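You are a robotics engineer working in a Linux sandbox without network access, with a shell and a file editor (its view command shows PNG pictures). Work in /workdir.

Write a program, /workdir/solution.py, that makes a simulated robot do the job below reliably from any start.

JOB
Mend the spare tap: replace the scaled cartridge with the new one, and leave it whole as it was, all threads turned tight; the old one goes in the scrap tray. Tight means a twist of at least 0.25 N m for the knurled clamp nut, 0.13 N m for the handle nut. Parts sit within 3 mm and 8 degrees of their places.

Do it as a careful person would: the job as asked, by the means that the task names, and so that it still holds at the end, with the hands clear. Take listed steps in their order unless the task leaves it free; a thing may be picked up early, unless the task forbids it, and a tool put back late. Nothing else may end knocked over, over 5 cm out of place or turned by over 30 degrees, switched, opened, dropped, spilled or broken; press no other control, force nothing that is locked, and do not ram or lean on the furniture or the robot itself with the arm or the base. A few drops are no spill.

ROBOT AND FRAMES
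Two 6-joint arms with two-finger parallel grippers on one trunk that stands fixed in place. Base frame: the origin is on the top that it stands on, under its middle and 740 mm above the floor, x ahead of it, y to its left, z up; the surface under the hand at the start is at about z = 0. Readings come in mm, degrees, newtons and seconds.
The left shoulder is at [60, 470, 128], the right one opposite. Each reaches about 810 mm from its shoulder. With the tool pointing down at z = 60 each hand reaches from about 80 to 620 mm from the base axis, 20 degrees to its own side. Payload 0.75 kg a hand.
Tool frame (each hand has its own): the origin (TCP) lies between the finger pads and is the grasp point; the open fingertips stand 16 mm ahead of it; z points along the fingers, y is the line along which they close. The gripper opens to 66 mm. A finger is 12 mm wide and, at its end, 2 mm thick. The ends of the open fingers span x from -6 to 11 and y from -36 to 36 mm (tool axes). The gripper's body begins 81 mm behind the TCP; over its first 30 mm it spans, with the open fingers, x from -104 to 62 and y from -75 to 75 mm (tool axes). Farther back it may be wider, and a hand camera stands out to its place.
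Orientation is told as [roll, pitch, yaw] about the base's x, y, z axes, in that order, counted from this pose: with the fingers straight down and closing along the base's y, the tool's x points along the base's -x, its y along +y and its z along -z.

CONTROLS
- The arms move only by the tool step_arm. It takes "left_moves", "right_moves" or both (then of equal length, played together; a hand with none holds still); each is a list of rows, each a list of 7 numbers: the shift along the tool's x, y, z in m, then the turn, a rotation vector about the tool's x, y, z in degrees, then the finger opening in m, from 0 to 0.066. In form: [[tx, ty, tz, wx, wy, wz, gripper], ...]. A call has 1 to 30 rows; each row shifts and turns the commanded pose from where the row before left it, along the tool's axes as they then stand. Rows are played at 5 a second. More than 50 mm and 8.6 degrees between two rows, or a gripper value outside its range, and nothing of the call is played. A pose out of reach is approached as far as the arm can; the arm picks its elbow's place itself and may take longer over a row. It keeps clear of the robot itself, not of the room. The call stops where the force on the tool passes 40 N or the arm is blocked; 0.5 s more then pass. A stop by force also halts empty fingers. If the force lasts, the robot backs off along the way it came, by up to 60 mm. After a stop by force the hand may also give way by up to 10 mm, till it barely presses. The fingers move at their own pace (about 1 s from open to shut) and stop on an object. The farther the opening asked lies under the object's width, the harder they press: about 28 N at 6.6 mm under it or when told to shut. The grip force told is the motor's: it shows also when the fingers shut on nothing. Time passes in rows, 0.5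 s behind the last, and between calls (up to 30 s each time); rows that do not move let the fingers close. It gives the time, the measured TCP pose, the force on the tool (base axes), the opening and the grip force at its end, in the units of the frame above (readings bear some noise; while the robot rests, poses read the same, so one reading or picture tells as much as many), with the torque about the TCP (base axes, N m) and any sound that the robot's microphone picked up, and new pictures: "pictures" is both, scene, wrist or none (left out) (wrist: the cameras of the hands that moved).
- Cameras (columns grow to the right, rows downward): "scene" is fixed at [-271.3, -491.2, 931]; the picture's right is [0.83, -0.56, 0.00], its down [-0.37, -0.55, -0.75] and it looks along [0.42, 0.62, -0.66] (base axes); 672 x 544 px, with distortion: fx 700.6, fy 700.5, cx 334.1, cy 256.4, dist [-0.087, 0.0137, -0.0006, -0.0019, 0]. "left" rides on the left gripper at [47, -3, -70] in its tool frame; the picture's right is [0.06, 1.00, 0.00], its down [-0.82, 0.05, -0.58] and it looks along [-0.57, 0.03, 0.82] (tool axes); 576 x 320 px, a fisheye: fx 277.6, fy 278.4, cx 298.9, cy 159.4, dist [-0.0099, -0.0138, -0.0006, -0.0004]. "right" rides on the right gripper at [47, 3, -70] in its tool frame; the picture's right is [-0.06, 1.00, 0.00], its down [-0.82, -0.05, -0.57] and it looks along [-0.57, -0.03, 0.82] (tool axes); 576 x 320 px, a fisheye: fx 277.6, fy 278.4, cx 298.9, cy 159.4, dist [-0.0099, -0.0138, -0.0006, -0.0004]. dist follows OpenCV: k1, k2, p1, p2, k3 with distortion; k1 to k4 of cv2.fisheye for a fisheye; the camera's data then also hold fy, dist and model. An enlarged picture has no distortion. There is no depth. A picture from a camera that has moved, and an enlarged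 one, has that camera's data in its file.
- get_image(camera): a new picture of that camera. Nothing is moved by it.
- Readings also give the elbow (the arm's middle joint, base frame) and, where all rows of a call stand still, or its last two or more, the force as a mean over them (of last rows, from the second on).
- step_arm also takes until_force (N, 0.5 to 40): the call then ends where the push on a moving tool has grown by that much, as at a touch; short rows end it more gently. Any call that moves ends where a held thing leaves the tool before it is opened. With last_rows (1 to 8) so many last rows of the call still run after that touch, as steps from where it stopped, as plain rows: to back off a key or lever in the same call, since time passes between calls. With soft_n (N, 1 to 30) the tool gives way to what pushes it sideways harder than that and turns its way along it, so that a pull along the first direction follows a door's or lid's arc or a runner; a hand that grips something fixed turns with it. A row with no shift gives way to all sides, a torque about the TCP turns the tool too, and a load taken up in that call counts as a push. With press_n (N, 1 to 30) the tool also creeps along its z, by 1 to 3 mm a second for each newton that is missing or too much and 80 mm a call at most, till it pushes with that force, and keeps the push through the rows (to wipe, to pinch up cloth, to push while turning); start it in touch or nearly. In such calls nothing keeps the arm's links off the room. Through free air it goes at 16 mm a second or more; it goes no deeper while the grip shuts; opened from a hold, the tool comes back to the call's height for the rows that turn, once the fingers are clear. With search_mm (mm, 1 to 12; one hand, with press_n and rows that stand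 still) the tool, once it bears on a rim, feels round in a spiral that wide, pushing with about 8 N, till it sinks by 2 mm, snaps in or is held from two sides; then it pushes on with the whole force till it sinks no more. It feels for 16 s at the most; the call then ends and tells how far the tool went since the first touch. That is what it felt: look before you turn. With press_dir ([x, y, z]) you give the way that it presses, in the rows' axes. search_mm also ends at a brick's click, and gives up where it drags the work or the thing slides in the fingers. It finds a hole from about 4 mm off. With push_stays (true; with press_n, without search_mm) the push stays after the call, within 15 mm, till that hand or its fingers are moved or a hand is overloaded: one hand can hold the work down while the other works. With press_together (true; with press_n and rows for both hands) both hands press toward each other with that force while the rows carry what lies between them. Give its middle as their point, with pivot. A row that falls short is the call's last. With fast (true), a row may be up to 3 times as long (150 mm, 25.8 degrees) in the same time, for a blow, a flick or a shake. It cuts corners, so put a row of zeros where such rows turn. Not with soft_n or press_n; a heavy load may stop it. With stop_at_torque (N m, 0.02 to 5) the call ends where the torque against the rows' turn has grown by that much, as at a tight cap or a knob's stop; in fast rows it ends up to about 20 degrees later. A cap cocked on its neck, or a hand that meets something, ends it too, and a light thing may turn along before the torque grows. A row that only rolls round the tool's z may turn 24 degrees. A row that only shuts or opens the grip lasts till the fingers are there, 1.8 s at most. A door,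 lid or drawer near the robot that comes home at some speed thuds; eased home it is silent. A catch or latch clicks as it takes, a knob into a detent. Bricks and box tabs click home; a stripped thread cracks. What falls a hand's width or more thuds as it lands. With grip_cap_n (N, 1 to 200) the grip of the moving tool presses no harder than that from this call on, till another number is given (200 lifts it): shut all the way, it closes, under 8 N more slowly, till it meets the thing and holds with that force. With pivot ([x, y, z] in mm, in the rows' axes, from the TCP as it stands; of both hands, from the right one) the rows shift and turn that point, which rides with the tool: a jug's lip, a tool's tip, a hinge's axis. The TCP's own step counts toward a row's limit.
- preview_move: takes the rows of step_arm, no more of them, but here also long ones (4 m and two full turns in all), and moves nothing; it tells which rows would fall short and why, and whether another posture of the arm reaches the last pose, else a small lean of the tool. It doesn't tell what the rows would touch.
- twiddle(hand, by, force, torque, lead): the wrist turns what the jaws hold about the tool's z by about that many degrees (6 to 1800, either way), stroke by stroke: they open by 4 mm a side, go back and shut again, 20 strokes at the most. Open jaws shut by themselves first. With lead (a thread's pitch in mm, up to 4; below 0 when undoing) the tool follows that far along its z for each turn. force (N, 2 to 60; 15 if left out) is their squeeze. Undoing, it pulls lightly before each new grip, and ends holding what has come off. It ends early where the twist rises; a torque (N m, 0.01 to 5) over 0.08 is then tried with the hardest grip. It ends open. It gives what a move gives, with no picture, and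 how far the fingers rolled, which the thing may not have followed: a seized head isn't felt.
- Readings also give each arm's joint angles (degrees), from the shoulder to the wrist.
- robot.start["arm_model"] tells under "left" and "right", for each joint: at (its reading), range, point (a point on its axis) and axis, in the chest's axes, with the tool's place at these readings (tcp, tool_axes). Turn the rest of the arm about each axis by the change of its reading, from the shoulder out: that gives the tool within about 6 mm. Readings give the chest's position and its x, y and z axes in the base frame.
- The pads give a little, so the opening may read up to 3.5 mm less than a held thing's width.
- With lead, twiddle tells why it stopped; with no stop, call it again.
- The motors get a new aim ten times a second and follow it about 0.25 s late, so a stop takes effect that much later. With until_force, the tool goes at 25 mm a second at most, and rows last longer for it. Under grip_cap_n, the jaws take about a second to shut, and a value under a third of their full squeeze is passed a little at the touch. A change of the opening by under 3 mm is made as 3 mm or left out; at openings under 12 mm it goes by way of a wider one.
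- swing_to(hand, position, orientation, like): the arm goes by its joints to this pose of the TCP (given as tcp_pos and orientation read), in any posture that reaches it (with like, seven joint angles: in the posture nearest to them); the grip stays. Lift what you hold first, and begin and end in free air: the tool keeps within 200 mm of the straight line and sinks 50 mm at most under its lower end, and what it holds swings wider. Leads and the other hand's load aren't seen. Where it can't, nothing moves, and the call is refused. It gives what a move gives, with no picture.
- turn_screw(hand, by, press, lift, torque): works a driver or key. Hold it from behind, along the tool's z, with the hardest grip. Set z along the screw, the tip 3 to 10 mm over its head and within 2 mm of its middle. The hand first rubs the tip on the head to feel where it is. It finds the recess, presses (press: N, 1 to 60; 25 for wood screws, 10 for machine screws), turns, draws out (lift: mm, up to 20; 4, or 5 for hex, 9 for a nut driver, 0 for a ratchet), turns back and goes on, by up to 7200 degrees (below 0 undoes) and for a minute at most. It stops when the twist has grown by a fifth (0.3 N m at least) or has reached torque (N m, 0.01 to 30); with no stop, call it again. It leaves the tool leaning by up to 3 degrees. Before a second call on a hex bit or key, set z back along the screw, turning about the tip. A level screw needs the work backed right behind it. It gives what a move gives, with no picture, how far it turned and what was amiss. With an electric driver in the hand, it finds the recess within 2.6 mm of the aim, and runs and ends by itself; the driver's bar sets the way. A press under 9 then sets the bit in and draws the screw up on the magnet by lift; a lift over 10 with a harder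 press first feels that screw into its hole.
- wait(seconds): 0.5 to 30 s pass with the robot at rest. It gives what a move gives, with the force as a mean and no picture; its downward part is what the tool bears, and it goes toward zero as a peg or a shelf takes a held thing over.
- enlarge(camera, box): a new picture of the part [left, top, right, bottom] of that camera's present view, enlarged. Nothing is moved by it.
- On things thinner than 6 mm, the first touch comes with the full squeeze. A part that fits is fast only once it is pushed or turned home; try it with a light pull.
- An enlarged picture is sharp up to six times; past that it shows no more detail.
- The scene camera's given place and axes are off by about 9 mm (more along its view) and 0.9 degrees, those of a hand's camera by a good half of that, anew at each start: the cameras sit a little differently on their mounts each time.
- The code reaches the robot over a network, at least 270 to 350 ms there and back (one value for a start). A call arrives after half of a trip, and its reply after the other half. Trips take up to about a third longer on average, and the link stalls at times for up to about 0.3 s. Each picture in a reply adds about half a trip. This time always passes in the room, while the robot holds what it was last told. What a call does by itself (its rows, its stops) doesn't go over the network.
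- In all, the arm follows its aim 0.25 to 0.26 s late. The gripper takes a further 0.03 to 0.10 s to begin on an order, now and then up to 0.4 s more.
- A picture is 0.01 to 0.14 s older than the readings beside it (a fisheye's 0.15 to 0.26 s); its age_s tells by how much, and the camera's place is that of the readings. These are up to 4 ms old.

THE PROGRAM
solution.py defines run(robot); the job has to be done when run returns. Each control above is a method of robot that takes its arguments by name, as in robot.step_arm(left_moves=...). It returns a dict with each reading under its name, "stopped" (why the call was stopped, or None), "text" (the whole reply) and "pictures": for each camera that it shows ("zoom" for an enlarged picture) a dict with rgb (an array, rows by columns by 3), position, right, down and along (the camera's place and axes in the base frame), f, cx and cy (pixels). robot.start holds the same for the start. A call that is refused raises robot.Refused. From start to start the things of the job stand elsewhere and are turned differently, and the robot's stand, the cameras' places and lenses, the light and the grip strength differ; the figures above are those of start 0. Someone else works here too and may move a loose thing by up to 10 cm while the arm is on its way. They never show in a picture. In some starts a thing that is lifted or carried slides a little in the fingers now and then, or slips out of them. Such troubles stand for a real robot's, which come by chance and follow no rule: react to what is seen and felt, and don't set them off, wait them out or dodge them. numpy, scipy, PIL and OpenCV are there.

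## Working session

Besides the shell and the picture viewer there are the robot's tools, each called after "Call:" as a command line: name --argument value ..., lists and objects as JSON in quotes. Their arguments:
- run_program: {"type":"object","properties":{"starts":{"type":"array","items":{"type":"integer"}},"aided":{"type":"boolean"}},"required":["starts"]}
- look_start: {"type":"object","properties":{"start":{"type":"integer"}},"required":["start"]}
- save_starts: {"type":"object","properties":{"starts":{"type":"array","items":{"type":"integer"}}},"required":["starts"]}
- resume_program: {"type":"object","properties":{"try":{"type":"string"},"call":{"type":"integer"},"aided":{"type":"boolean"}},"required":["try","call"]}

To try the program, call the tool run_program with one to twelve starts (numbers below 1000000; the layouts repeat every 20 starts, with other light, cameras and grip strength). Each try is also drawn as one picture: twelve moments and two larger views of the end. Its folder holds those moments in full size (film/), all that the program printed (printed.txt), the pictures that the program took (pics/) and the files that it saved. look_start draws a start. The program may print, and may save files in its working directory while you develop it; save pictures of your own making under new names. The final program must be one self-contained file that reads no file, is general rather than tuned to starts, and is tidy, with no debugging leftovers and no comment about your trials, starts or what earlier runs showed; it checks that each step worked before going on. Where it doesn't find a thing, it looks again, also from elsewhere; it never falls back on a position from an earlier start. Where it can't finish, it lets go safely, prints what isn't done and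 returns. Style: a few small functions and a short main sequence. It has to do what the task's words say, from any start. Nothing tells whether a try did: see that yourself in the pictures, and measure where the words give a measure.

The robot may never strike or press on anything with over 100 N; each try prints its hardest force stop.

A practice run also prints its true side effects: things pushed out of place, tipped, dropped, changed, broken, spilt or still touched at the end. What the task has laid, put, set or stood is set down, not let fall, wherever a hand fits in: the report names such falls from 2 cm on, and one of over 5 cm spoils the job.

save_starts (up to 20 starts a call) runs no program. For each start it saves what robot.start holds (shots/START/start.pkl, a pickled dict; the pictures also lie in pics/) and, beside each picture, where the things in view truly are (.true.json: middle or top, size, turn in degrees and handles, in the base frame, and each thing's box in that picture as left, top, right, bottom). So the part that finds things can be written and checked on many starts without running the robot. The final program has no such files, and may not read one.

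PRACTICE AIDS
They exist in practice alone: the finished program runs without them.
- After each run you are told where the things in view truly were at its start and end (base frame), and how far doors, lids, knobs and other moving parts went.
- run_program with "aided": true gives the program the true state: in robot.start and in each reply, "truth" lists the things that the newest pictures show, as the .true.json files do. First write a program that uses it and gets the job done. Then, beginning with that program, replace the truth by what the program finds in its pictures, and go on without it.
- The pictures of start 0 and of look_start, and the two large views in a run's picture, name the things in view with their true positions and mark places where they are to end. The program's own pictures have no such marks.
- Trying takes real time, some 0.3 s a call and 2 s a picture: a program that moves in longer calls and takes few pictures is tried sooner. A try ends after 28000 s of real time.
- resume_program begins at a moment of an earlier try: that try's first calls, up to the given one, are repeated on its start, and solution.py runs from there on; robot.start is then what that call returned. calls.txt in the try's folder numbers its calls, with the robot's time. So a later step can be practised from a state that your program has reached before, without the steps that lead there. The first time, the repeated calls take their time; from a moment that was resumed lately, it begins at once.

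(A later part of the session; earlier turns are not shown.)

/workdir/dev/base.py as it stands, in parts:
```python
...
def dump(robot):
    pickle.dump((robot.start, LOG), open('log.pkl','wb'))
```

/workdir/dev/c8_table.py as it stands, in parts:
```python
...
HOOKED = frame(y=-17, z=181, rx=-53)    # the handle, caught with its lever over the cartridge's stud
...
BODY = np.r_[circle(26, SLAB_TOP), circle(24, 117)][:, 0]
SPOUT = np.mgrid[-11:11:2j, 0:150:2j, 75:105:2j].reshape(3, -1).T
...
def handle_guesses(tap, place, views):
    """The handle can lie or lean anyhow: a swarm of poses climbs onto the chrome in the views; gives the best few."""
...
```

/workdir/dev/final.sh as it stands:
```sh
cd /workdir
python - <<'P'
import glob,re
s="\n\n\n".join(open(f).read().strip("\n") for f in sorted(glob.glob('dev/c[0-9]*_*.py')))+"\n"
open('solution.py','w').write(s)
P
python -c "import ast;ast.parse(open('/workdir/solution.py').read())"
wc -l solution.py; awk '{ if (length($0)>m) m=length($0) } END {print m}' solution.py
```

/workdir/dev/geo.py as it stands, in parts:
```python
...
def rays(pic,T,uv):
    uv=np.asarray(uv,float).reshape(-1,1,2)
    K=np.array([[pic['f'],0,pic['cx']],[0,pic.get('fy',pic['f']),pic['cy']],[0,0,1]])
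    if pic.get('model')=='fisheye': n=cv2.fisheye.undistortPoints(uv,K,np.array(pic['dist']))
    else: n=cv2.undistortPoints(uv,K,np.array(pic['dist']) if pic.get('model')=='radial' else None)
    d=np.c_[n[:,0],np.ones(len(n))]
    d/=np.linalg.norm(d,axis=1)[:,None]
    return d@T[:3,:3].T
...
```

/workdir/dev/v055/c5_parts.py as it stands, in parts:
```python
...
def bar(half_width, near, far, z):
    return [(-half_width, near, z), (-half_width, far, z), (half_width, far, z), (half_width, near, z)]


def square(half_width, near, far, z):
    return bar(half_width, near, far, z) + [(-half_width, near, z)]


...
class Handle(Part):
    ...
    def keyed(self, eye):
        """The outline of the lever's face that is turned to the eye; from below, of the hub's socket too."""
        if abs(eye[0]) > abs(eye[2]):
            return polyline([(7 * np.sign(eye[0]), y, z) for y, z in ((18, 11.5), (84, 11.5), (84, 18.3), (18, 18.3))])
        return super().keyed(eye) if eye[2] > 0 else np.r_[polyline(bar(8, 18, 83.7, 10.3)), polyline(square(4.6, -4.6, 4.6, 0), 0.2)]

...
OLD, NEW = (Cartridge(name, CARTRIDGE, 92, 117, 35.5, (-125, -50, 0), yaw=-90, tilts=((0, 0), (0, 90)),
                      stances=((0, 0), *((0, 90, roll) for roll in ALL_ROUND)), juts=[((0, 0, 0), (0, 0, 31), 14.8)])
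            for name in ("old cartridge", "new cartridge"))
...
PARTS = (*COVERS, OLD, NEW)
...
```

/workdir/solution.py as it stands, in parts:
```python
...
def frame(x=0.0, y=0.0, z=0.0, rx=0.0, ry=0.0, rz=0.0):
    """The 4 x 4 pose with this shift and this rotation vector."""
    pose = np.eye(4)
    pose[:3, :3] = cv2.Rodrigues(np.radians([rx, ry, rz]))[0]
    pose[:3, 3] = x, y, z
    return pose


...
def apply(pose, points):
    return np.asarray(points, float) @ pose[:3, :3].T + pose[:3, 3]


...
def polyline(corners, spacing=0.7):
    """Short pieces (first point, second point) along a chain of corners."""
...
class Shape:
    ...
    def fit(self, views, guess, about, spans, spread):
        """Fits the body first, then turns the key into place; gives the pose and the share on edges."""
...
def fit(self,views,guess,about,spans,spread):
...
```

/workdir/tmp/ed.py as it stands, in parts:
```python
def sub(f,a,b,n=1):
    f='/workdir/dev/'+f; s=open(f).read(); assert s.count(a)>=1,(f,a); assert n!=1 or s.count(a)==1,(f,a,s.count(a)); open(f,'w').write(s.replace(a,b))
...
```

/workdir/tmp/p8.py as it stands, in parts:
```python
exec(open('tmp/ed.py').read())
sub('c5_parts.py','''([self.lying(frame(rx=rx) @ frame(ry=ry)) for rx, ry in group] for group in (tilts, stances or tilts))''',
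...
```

Call:
run_program --starts '[136,147,151,154,142,143]' --aided true

```text
start 136: the program ran to its end; ended at 1004 s after 550 calls; force stops 0; side effects: none; picture: runs/056_start136/film.png
truly, at the start (base frame, mm): new cartridge middle [135.0, 90.0, 41.0], turned 161.0 degrees; tap handle middle [270.0, 237.0, 154.0], turned -180.0 degrees; dome cover middle [270.0, 202.0, 117.0], turned 180.0 degrees; handle nut middle [270.0, 203.0, 174.0], turned -180.0 degrees; scrap top [259.0, 28.0, 4.0], turned 177.0 degrees; water filter base middle [270.0, -518.0, 34.0], turned -90.0 degrees; housing seal middle [405.0, -427.0, 19.0], turned -90.0 degrees; housing seal middle [405.0, -517.0, 19.0], turned -90.0 degrees; sediment cartridge middle [305.0, -282.0, 50.0], turned -90.0 degrees; spare tap body middle [270.0, 243.0, 58.0], turned 180.0 degrees; seal rest middle [405.0, -517.0, 8.0], turned -90.0 degrees; carbon cartridge middle [205.0, -282.0, 50.0], turned -90.0 degrees; mineral cartridge middle [405.0, -282.0, 50.0], turned -90.0 degrees; leaflet middle [503.0, 180.0, 133.0], turned -93.0 degrees; housing seal middle [405.0, -607.0, 19.0], turned -90.0 degrees; leaflet middle [576.0, -517.0, 133.0], turned -90.0 degrees
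truly, at the end (base frame, mm): new cartridge middle [141.0, 152.0, 41.0], turned -62.0 degrees; tap handle middle [270.0, 237.0, 154.0], turned -180.0 degrees; dome cover middle [270.0, 203.0, 117.0], turned 180.0 degrees; handle nut middle [270.0, 203.0, 174.0], turned -180.0 degrees; scrap top [259.0, 26.0, 4.0], turned 178.0 degrees; spare tap body middle [270.0, 243.0, 58.0], turned 180.0 degrees; scrap tray middle [259.0, 26.0, 11.0], turned 178.0 degrees; small plastic tub middle [105.0, -137.0, 32.0], turned -85.0 degrees; water filter base middle [270.0, -518.0, 34.0], turned -90.0 degrees; housing seal middle [405.0, -427.0, 19.0], turned -90.0 degrees; housing seal middle [405.0, -517.0, 19.0], turned -90.0 degrees; sediment cartridge middle [305.0, -282.0, 50.0], turned -90.0 degrees; seal rest middle [405.0, -517.0, 8.0], turned -90.0 degrees; carbon cartridge middle [205.0, -282.0, 50.0], turned -90.0 degrees; mineral cartridge middle [405.0, -282.0, 50.0], turned -90.0 degrees; leaflet middle [503.0, 180.0, 133.0], turned -93.0 degrees

start 147: the program ran to its end; ended at 1065 s after 536 calls; force stops 0; side effects: none; picture: runs/056_start147/film.png
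truly, at the start (base frame, mm): new cartridge middle [264.0, -24.0, 41.0], turned 81.0 degrees; tap handle middle [320.0, 187.0, 154.0], turned -180.0 degrees; dome cover middle [320.0, 152.0, 117.0], turned 180.0 degrees; handle nut middle [320.0, 153.0, 174.0], turned -180.0 degrees; scrap top [428.0, -22.0, 4.0], turned -104.0 degrees; spare tap body middle [320.0, 193.0, 58.0], turned 180.0 degrees; scrap tray middle [428.0, -22.0, 11.0], turned -104.0 degrees; small plastic tub middle [155.0, -187.0, 32.0], turned -85.0 degrees; inlet elbow middle [275.0, -244.0, 18.0], turned -90.0 degrees; flow knob middle [375.0, -253.0, 13.0], turned -90.0 degrees; leaflet middle [595.0, 281.0, 133.0], turned -86.0 degrees; carbon cartridge middle [255.0, -332.0, 50.0], turned -90.0 degrees; sediment cartridge middle [355.0, -332.0, 50.0], turned -90.0 degrees; mineral cartridge middle [455.0, -332.0, 50.0], turned -90.0 degrees
truly, at the end (base frame, mm): new cartridge middle [191.0, -84.0, 41.0], turned 161.0 degrees; tap handle middle [320.0, 187.0, 154.0], turned -180.0 degrees; dome cover middle [320.0, 153.0, 117.0], turned 180.0 degrees; handle nut middle [320.0, 153.0, 174.0], turned -180.0 degrees; scrap top [428.0, -22.0, 4.0], turned -104.0 degrees; small plastic tub middle [155.0, -187.0, 32.0], turned -85.0 degrees; inlet elbow middle [275.0, -244.0, 18.0], turned -90.0 degrees; carbon cartridge middle [255.0, -332.0, 50.0], turned -90.0 degrees; scrap tray middle [428.0, -22.0, 11.0], turned -104.0 degrees; flow knob middle [375.0, -253.0, 13.0], turned -90.0 degrees; spare tap body middle [320.0, 193.0, 58.0], turned 180.0 degrees; sediment cartridge middle [355.0, -332.0, 50.0], turned -90.0 degrees; water filter base middle [320.0, -568.0, 34.0], turned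 -90.0 degrees; housing seal middle [455.0, -477.0, 19.0], turned -90.0 degrees; housing seal middle [455.0, -567.0, 19.0], turned -90.0 degrees; seal rest middle [455.0, -567.0, 8.0], turned -90.0 degrees

start 151: the program ran to its end; ended at 1026 s after 541 calls; force stops 0; side effects: tp new is still touched; picture: runs/056_start151/film.png
truly, at the start (base frame, mm): new cartridge middle [317.0, -165.0, 41.0], turned -58.0 degrees; tap handle middle [320.0, 187.0, 154.0], turned -180.0 degrees; dome cover middle [320.0, 152.0, 117.0], turned 180.0 degrees; handle nut middle [320.0, 153.0, 174.0], turned -180.0 degrees; scrap top [377.0, -1.0, 4.0], turned -89.0 degrees; spare tap body middle [320.0, 193.0, 58.0], turned 180.0 degrees; carbon cartridge middle [255.0, -332.0, 50.0], turned -90.0 degrees; sediment cartridge middle [355.0, -332.0, 50.0], turned -90.0 degrees; water filter base middle [320.0, -568.0, 34.0], turned -90.0 degrees; housing seal middle [455.0, -477.0, 19.0], turned -90.0 degrees; mineral cartridge middle [455.0, -332.0, 50.0], turned -90.0 degrees; housing seal middle [455.0, -567.0, 19.0], turned -90.0 degrees; seal rest middle [455.0, -567.0, 8.0], turned -90.0 degrees; inlet elbow middle [275.0, -244.0, 18.0], turned -90.0 degrees; flow knob middle [375.0, -253.0, 13.0], turned -90.0 degrees; housing seal middle [455.0, -658.0, 19.0], turned -90.0 degrees
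truly, at the end (base frame, mm): new cartridge middle [168.0, 131.0, 56.0], turned -178.0 degrees; tap handle middle [320.0, 187.0, 154.0], turned -180.0 degrees; dome cover middle [320.0, 152.0, 117.0], turned -180.0 degrees; handle nut middle [320.0, 153.0, 174.0], turned -180.0 degrees; scrap top [377.0, -1.0, 4.0], turned -89.0 degrees; spare tap body middle [320.0, 193.0, 58.0], turned -180.0 degrees; scrap tray middle [377.0, -1.0, 11.0], turned -89.0 degrees; carbon cartridge middle [255.0, -332.0, 50.0], turned -90.0 degrees; sediment cartridge middle [355.0, -332.0, 50.0], turned -90.0 degrees; water filter base middle [320.0, -568.0, 34.0], turned -90.0 degrees; housing seal middle [455.0, -477.0, 19.0], turned -90.0 degrees; mineral cartridge middle [455.0, -332.0, 50.0], turned -90.0 degrees; housing seal middle [455.0, -567.0, 19.0], turned -90.0 degrees; small plastic tub middle [155.0, -187.0, 32.0], turned -85.0 degrees; seal rest middle [455.0, -567.0, 8.0], turned -90.0 degrees; inlet elbow middle [275.0, -244.0, 18.0], turned -90.0 degrees

start 154: the program ran to its end; ended at 1021 s after 517 calls; force stops 0; side effects: none; picture: runs/056_start154/film.png
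truly, at the start (base frame, mm): new cartridge middle [148.0, 34.0, 41.0], turned 169.0 degrees; tap handle middle [270.0, 237.0, 154.0], turned -180.0 degrees; dome cover middle [270.0, 202.0, 117.0], turned 180.0 degrees; handle nut middle [270.0, 203.0, 174.0], turned -180.0 degrees; scrap top [285.0, 8.0, 4.0], turned -88.0 degrees; water filter base middle [270.0, -518.0, 34.0], turned -90.0 degrees; housing seal middle [405.0, -427.0, 19.0], turned -90.0 degrees; housing seal middle [405.0, -517.0, 19.0], turned -90.0 degrees; sediment cartridge middle [305.0, -282.0, 50.0], turned -90.0 degrees; seal rest middle [405.0, -517.0, 8.0], turned -90.0 degrees; carbon cartridge middle [205.0, -282.0, 50.0], turned -90.0 degrees; spare tap body middle [270.0, 243.0, 58.0], turned 180.0 degrees; mineral cartridge middle [405.0, -282.0, 50.0], turned -90.0 degrees; housing seal middle [405.0, -607.0, 19.0], turned -90.0 degrees; leaflet middle [505.0, 258.0, 133.0], turned -80.0 degrees; leaflet middle [576.0, -517.0, 133.0], turned -90.0 degrees
truly, at the end (base frame, mm): new cartridge middle [170.0, 259.0, 17.0], turned -176.0 degrees; tap handle middle [270.0, 237.0, 154.0], turned -180.0 degrees; dome cover middle [270.0, 202.0, 117.0], turned 180.0 degrees; handle nut middle [270.0, 203.0, 174.0], turned -180.0 degrees; scrap top [285.0, 8.0, 4.0], turned -88.0 degrees; spare tap body middle [270.0, 243.0, 58.0], turned 180.0 degrees; water filter base middle [270.0, -518.0, 34.0], turned -90.0 degrees; scrap tray middle [285.0, 8.0, 11.0], turned -88.0 degrees; housing seal middle [405.0, -427.0, 19.0], turned -90.0 degrees; housing seal middle [405.0, -517.0, 19.0], turned -90.0 degrees; sediment cartridge middle [305.0, -282.0, 50.0], turned -90.0 degrees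; seal rest middle [405.0, -517.0, 8.0], turned -90.0 degrees; carbon cartridge middle [205.0, -282.0, 50.0], turned -90.0 degrees; mineral cartridge middle [405.0, -282.0, 50.0], turned -90.0 degrees; housing seal middle [405.0, -607.0, 19.0], turned -90.0 degrees; small plastic tub middle [105.0, -137.0, 32.0], turned -85.0 degrees

start 142: the program ran to its end; ended at 1000 s after 540 calls; force stops 0; side effects: tp new is still touched; picture: runs/056_start142/film.png
truly, at the start (base frame, mm): new cartridge middle [136.0, 37.0, 41.0], turned -163.0 degrees; tap handle middle [320.0, 237.0, 154.0], turned -180.0 degrees; dome cover middle [320.0, 202.0, 117.0], turned 180.0 degrees; handle nut middle [320.0, 203.0, 174.0], turned -180.0 degrees; scrap top [327.0, -46.0, 4.0], turned -112.0 degrees; water filter base middle [320.0, -518.0, 34.0], turned -90.0 degrees; spare tap body middle [320.0, 243.0, 58.0], turned 180.0 degrees; leaflet middle [607.0, 255.0, 133.0], turned -89.0 degrees; carbon cartridge middle [255.0, -282.0, 50.0], turned -90.0 degrees; sediment cartridge middle [355.0, -282.0, 50.0], turned -90.0 degrees; housing seal middle [455.0, -427.0, 19.0], turned -90.0 degrees; housing seal middle [455.0, -517.0, 19.0], turned -90.0 degrees; seal rest middle [455.0, -517.0, 8.0], turned -90.0 degrees; mineral cartridge middle [455.0, -282.0, 50.0], turned -90.0 degrees; housing seal middle [455.0, -607.0, 19.0], turned -90.0 degrees; leaflet middle [626.0, -517.0, 133.0], turned -90.0 degrees
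truly, at the end (base frame, mm): new cartridge middle [196.0, 152.0, 82.0], turned -167.0 degrees; tap handle middle [320.0, 237.0, 154.0], turned -180.0 degrees; dome cover middle [320.0, 203.0, 117.0], turned 180.0 degrees; handle nut middle [320.0, 203.0, 174.0], turned -180.0 degrees; scrap top [327.0, -46.0, 4.0], turned -112.0 degrees; spare tap body middle [320.0, 243.0, 58.0], turned 180.0 degrees; scrap tray middle [327.0, -46.0, 11.0], turned -112.0 degrees; small plastic tub middle [160.0, -130.0, 32.0], turned -84.0 degrees; water filter base middle [320.0, -518.0, 34.0], turned -90.0 degrees; carbon cartridge middle [255.0, -282.0, 50.0], turned -90.0 degrees; sediment cartridge middle [355.0, -282.0, 50.0], turned -90.0 degrees; housing seal middle [455.0, -427.0, 19.0], turned -90.0 degrees; housing seal middle [455.0, -517.0, 19.0], turned -90.0 degrees; seal rest middle [455.0, -517.0, 8.0], turned -90.0 degrees; mineral cartridge middle [455.0, -282.0, 50.0], turned -90.0 degrees; housing seal middle [455.0, -607.0, 19.0], turned -90.0 degrees

start 143: the program ran to its end; ended at 1036 s after 546 calls; force stops 0; side effects: none; picture: runs/056_start143/film.png
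truly, at the start (base frame, mm): new cartridge middle [224.0, -13.0, 41.0], turned -42.0 degrees; tap handle middle [270.0, 187.0, 154.0], turned -180.0 degrees; dome cover middle [270.0, 152.0, 117.0], turned 180.0 degrees; handle nut middle [270.0, 153.0, 174.0], turned -180.0 degrees; scrap top [361.0, -62.0, 4.0], turned -88.0 degrees; spare tap body middle [270.0, 193.0, 58.0], turned 180.0 degrees; sediment cartridge middle [305.0, -332.0, 50.0], turned -90.0 degrees; water filter base middle [270.0, -568.0, 34.0], turned -90.0 degrees; carbon cartridge middle [205.0, -332.0, 50.0], turned -90.0 degrees; housing seal middle [405.0, -477.0, 19.0], turned -90.0 degrees; mineral cartridge middle [405.0, -332.0, 50.0], turned -90.0 degrees; leaflet middle [549.0, 255.0, 133.0], turned -86.0 degrees; housing seal middle [405.0, -567.0, 19.0], turned -90.0 degrees; seal rest middle [405.0, -567.0, 8.0], turned -90.0 degrees; housing seal middle [405.0, -658.0, 19.0], turned -90.0 degrees; leaflet middle [576.0, -567.0, 133.0], turned -90.0 degrees
truly, at the end (base frame, mm): new cartridge middle [85.0, 154.0, 17.0], turned 37.0 degrees; tap handle middle [270.0, 187.0, 154.0], turned -180.0 degrees; dome cover middle [270.0, 153.0, 117.0], turned -180.0 degrees; handle nut middle [270.0, 153.0, 174.0], turned -180.0 degrees; scrap top [361.0, -62.0, 4.0], turned -88.0 degrees; spare tap body middle [270.0, 193.0, 58.0], turned -180.0 degrees; sediment cartridge middle [305.0, -332.0, 50.0], turned -90.0 degrees; scrap tray middle [361.0, -62.0, 11.0], turned -88.0 degrees; leaflet middle [549.0, 255.0, 133.0], turned -86.0 degrees; water filter base middle [270.0, -568.0, 34.0], turned -90.0 degrees; carbon cartridge middle [205.0, -332.0, 50.0], turned -90.0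 degrees; housing seal middle [405.0, -477.0, 19.0], turned -90.0 degrees; mineral cartridge middle [405.0, -332.0, 50.0], turned -90.0 degrees; housing seal middle [405.0, -567.0, 19.0], turned -90.0 degrees; seal rest middle [405.0, -567.0, 8.0], turned -90.0 degrees; housing seal middle [405.0, -658.0, 19.0], turned -90.0 degrees
```

```bash
cd /workdir; sh dev/final.sh; for s in 136 142 143 147 151 154; do echo "== $s"; grep -v "every row is" runs/056_start$s/out.txt | grep "RESULT\|Mishap\|DROP\|fell\|LATE\|search\|drag\|Traceback" | cut -c1-150 | head -24; done
```

```text
1732 solution.py
155
== 136
RESULT 0 True n 142
DROP at -63 -46 n 144
TRUTH fell new cartridge [-111. -138.   14.] tilt 90 yaw 7.0
search new cartridge -> [156.88 109.51  19.56  79.48  46.92 -36.43] n 172 t 333
RESULT 1 True n 310
DROP at -31 -46 n 312
TRUTH fell new cartridge [-86. -99.  17.] tilt 90 yaw 89.0
search new cartridge -> [ 225.92  105.82   17.64 -100.7   -41.52   99.54] n 402 t 795
LATE
== 142
RESULT 0 True n 141
DROP at -106 -78 n 144
TRUTH fell new cartridge [-90.  49.  41.] tilt 0 yaw -180.0
search new cartridge -> [236.16 251.72   1.75  -0.1   -0.09   0.47] n 167 t 309
RESULT 1 True n 251
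DROP at -68 -59 n 253
TRUTH fell new cartridge [-128. -165.   14.] tilt 90 yaw -7.0
search new cartridge -> [204.78  80.17  15.85  66.95  77.34 -86.03] n 281 t 498
RESULT 2 True n 354
DROP at -61 -50 n 356
TRUTH fell new cartridge [ -62. -158.   17.] tilt 90 yaw 180.0
search new cartridge -> [264.28  87.21  15.29  69.51  68.44 -69.23] n 444 t 846
LATE
== 143
RESULT 0 True n 79
DROP at -92 -61 n 81
TRUTH fell new cartridge [ -90. -237.   17.] tilt 90 yaw -179.0
search new cartridge -> [172.43 -42.67  16.94  68.07  70.15 -69.2 ] n 104 t 240
Mishap: the new cartridge is not where it was.
search new cartridge -> [ 46.14 207.62  17.95  67.26  60.05  -2.93] n 190 t 408
RESULT 1 True n 369
DROP at -26 -58 n 371
TRUTH fell new cartridge [ -58. -184.   17.] tilt 90 yaw 165.0
search new cartridge -> [214.86   9.46  16.73  80.59  62.13 -80.63] n 401 t 760
RESULT 2 True n 535
DROP at -75 -69 n 538
TRUTH fell new cartridge [-185.    1.   17.] tilt 90 yaw 37.0
LATE
== 147
RESULT 0 True n 87
DROP at -58 -92 n 89
TRUTH fell new cartridge [ -60. -323.   17.] tilt 90 yaw 179.0
search new cartridge -> [ 246.97 -128.9    15.15   63.65   78.72  -80.63] n 136 t 326
Mishap: the new cartridge is not where it was.
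search new cartridge -> [ 245.98 -128.84   14.54   69.8    68.28  -69.99] n 174 t 380
Mishap: the new cartridge is not where it was.
search new cartridge -> [112.95 164.37  15.55  31.95  98.72 -87.68] n 361 t 714
RESULT 1 True n 480
DROP at -108 -111 n 482
TRUTH fell new cartridge [-129. -237.   41.] tilt 0 yaw 161.0
search new cartridge -> [176.29 -88.04  -1.26  -0.28  -0.58 -18.89] n 533 t 1047
LATE
== 151
RESULT 0 True n 191
DROP at -61 -52 n 193
TRUTH fell new cartridge [ -90. -149.   17.] tilt 90 yaw 165.0
search new cartridge -> [242.09  42.5   16.09  81.68  57.94 -79.14] n 267 t 504
RESULT 1 True n 463
DROP at -80 -92 n 465
TRUTH fell new cartridge [-184. -105.   17.] tilt 90 yaw 80.0
search new cartridge -> [ 177.34   37.72   18.3   119.88  -33.16 -121.9 ] n 514 t 976
LATE
== 154
RESULT 0 True n 211
DROP at -109 -75 n 213
TRUTH fell new cartridge [-111.   39.   17.] tilt 90 yaw -180.0
 search RAISES Trouble('the new cartridge was not found') n 264
Mishap the new cartridge was not found
Mishap: the new cartridge is not where it was.
search new cartridge -> [161.08 202.73  16.5  -68.08  72.6   72.89] n 325 t 660
  search new cartridge -> [ 71.45 210.94  17.4  -74.27  51.47  33.1 ] n 366 t 749
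 drag new cartridge -> None n 367 t 749
RESULT 1 True n 503
DROP at -99 -72 n 505
TRUTH fell new cartridge [-100.   56.   17.] tilt 90 yaw -176.0
LATE
```

```bash
cd /workdir && cp solution.py tmp/before.py && for f in $(ls dev/c[0-9]*_*.py); do awk -v f=$(basename $f) '{ if (length($0)>132) print f":"NR":"$0 }' $f; done; python - <<'E'
import ast,re
src=open('/workdir/solution.py').read(); t=ast.parse(src)
names=[n.name for n in ast.walk(t) if isinstance(n,(ast.FunctionDef,ast.ClassDef))]
names+= [x.id for n in t.body if isinstance(n,ast.Assign) for tg in n.targets for x in ast.walk(tg) if isinstance(x,ast.Name)]
print('unused:',[n for n in set(names) if len(re.findall(r'\b'+n+r'\b',src))<2])
for n in ast.walk(t):
    if isinstance(n,ast.FunctionDef):
        used={x.id for x in ast.walk(n) if isinstance(x,ast.Name) and isinstance(x.ctx,ast.Load)}
        st={x.id for x in ast.walk(n) if isinstance(x,ast.Name) and isinstance(x.ctx,ast.Store)}|{a.arg for a in n.args.args}
        u=st-used-{'_','self'}
        if u: print(n.name,u)
print(sorted(((n.end_lineno-n.lineno+1,n.name) for n in ast.walk(t) if isinstance(n,ast.FunctionDef)),reverse=True)[:8])
E
```

```text
c5_parts.py:33:    def __init__(self, name, shape, seat, mouth, tips, spot, yaw=90, thread=None, tilts=((0, 0), (0, 90), (0, 180)), stances=(), juts=()):
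c5_parts.py:110:        return super().keyed(eye) if eye[2] > 0 else np.r_[polyline(bar(8, 18, 83.7, 10.3)), polyline(square(4.6, -4.6, 4.6, 0), 0.2)]
c5_parts.py:116:            pairs += [((x, y, 11 + 11 * side), (0, 0, side)) for x, y in np.mgrid[-13.5:14:5.4, -13.5:14:5.4].T.reshape(-1, 2) if x * x + y * y < 256]
c6a_room.py:12:SPARE_SPOTS = [(-150, -20), (-210, 0), (-130, 40), (-130, -80), (-200, -70), (-270, 20), (-60, -150), (0, -150), (60, -160), (40, 210)]
c8_table.py:59:    places = [frame(*(hull.min(axis=0) + hull.max(axis=0)) / 2) for hull in patches(view, mask, 18) if 200 < cv2.contourArea(hull) < 9000]
c8_table.py:109:    return [apply(part.pose, part.points) for part in PARTS if part is not but and part.pose is not None] + [apply(tap.pose, BODY), apply(tap.pose, SPOUT)]
c8_table.py:131:        total += (sample(mask, view.project(points + places[:, None])) * facing * (rays[:, 2:] + 2 * facing * normals[..., 2] > 0.1)).sum(axis=1)
c8_table.py:153:    return [rested(tap, HANDLE, pose @ over) for pose, score in zip(poses, scores[best]) if score > 12 for over in (np.eye(4), HANDLE.over)]
c8_table.py:189:        guesses = [tap.pose @ frame(rz=yaw) @ HOOKED for yaw in range(-90, 91, 5)] if place[2, 3] else handle_guesses(tap, place, close)
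c8_table.py:192:        fits = [refined(pose, part.round, [2, 2, 0, 0, 0, 0], [3, 3, 1.5, 2, 2, 5]) for pose in resting_guesses(tap, part, place, wide)]
c8_table.py:194:    return part.fit(close, pose, frame(*(pose @ part.middle)[:3, 3]), [0, 0, 0, 0, 0, 45], [1] * 6) if part in (OLD, NEW) else (pose, share)
unused: []
[(30, 'calibrate'), (24, 'best_guesses'), (21, 'scrap'), (20, 'fit_edges'), (20, '__init__'), (20, '__init__'), (19, 'handle_guesses'), (18, 'refit')]
```

```bash
cd /workdir && python - <<'E'
exec(open('tmp/ed.py').read())
sub('c5_parts.py','''thread=None, tilts=((0, 0), (0, 90), (0, 180)), stances=(), juts=()):''','''thread=None,
                 tilts=((0, 0), (0, 90), (0, 180)), stances=(), juts=()):''')
sub('c5_parts.py','''        return super().keyed(eye) if eye[2] > 0 else np.r_[polyline(bar(8, 18, 83.7, 10.3)), polyline(square(4.6, -4.6, 4.6, 0), 0.2)]''',
'''        return super().keyed(eye) if eye[2] > 0 else np.r_[polyline(bar(8, 18, 83.7, 10.3)),
                                                           polyline(square(4.6, -4.6, 4.6, 0), 0.2)]''')
sub('c5_parts.py','''(0, 0, side)) for x, y in np.mgrid[-13.5:14:5.4, -13.5:14:5.4].T.reshape(-1, 2) if x * x''','''(0, 0, side))
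                      for x, y in np.mgrid[-13.5:14:5.4, -13.5:14:5.4].T.reshape(-1, 2) if x * x''')
sub('c6a_room.py','''(-270, 20), (-60, -150)''','''(-270, 20),
               (-60, -150)''')
sub('c8_table.py','''hull.max(axis=0)) / 2) for hull in patches''','''hull.max(axis=0)) / 2)
              for hull in patches''')
sub('c8_table.py','''    return [apply(part.pose, part.points) for part in PARTS if part is not but and part.pose is not None] + [apply(tap.pose, BODY), apply(tap.pose, SPOUT)]''',
'''    return ([apply(part.pose, part.points) for part in PARTS if part is not but and part.pose is not None]
            + [apply(tap.pose, BODY), apply(tap.pose, SPOUT)])''')
sub('c8_table.py',''' * facing * (rays[:, 2:] + 2''',''' * facing
                  * (rays[:, 2:] + 2''')
sub('c8_table.py','''pose @ over) for pose, score in zip''','''pose @ over)
            for pose, score in zip''')
sub('c8_table.py','''        guesses = [tap.pose @ frame(rz=yaw) @ HOOKED for yaw in range(-90, 91, 5)] if place[2, 3] else handle_guesses(tap, place, close)''',
'''        guesses = ([tap.pose @ frame(rz=yaw) @ HOOKED for yaw in range(-90, 91, 5)] if place[2, 3]
                   else handle_guesses(tap, place, close))''')
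sub('c8_table.py','''[3, 3, 1.5, 2, 2, 5]) for pose in''','''[3, 3, 1.5, 2, 2, 5])
                for pose in''')
sub('c8_table.py','''    return part.fit(close, pose, frame(*(pose @ part.middle)[:3, 3]), [0, 0, 0, 0, 0, 45], [1] * 6) if part in (OLD, NEW) else (pose, share)''',
'''    return (part.fit(close, pose, frame(*(pose @ part.middle)[:3, 3]), [0, 0, 0, 0, 0, 45], [1] * 6) if part in (OLD, NEW)
            else (pose, share))''')
E
sh dev/final.sh; python -c "
import ast
print(ast.dump(ast.parse(open('solution.py').read()))==ast.dump(ast.parse(open('tmp/before.py').read())))"
grep -n "#" solution.py | grep -v "^[0-9]*:# ----"; mkdir -p dev/v057 && cp dev/c[0-9]*_*.py solution.py dev/v057/
```

```text
1743 solution.py
131
True
135:SAG = np.array([0, -0.7, -1.1, 0, 0.55, 0])              # aim minus angle, under the arm's own weight
136:FRICTION = np.array([0.12, 0.36, 0.3, 0.08, 0.1, 0.15])  # how far a joint trails its aim
137:POSTURE = np.array([(-40, 140), (-46, 70), (18, 180), (-100, 100), (8, 180)])   # the angles that keep the hand in front
141:SLACK = 14.0    # how much wider than a part the fingers open
174:        self.elbow_limit = 508.0    # in y: farther out, the elbow may meet the side wall
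710:    steep, askew = 0.55, 0.17    # how far the tool must point down, and the line between the fingers may be off the level
945:# A block is two corners of a box and a radius that is added round it in the plan.
946:FIXTURES = (((-900, -900, -90), (900, 900, 0), 0), ((-70, -80, 0), (70, 120, SLAB_TOP), 0),      # table, slab
947:            ((0, 0, 0), (0, 0, 117), 25), ((0, 0, 0), (0, 150, 105), 11),                        # body, spout
948:            ((-900, 420, 0), (900, 900, 900), 0))                                                # side wall
1291:HOOKED = frame(y=-17, z=181, rx=-53)    # the handle, caught with its lever over the cartridge's stud
```

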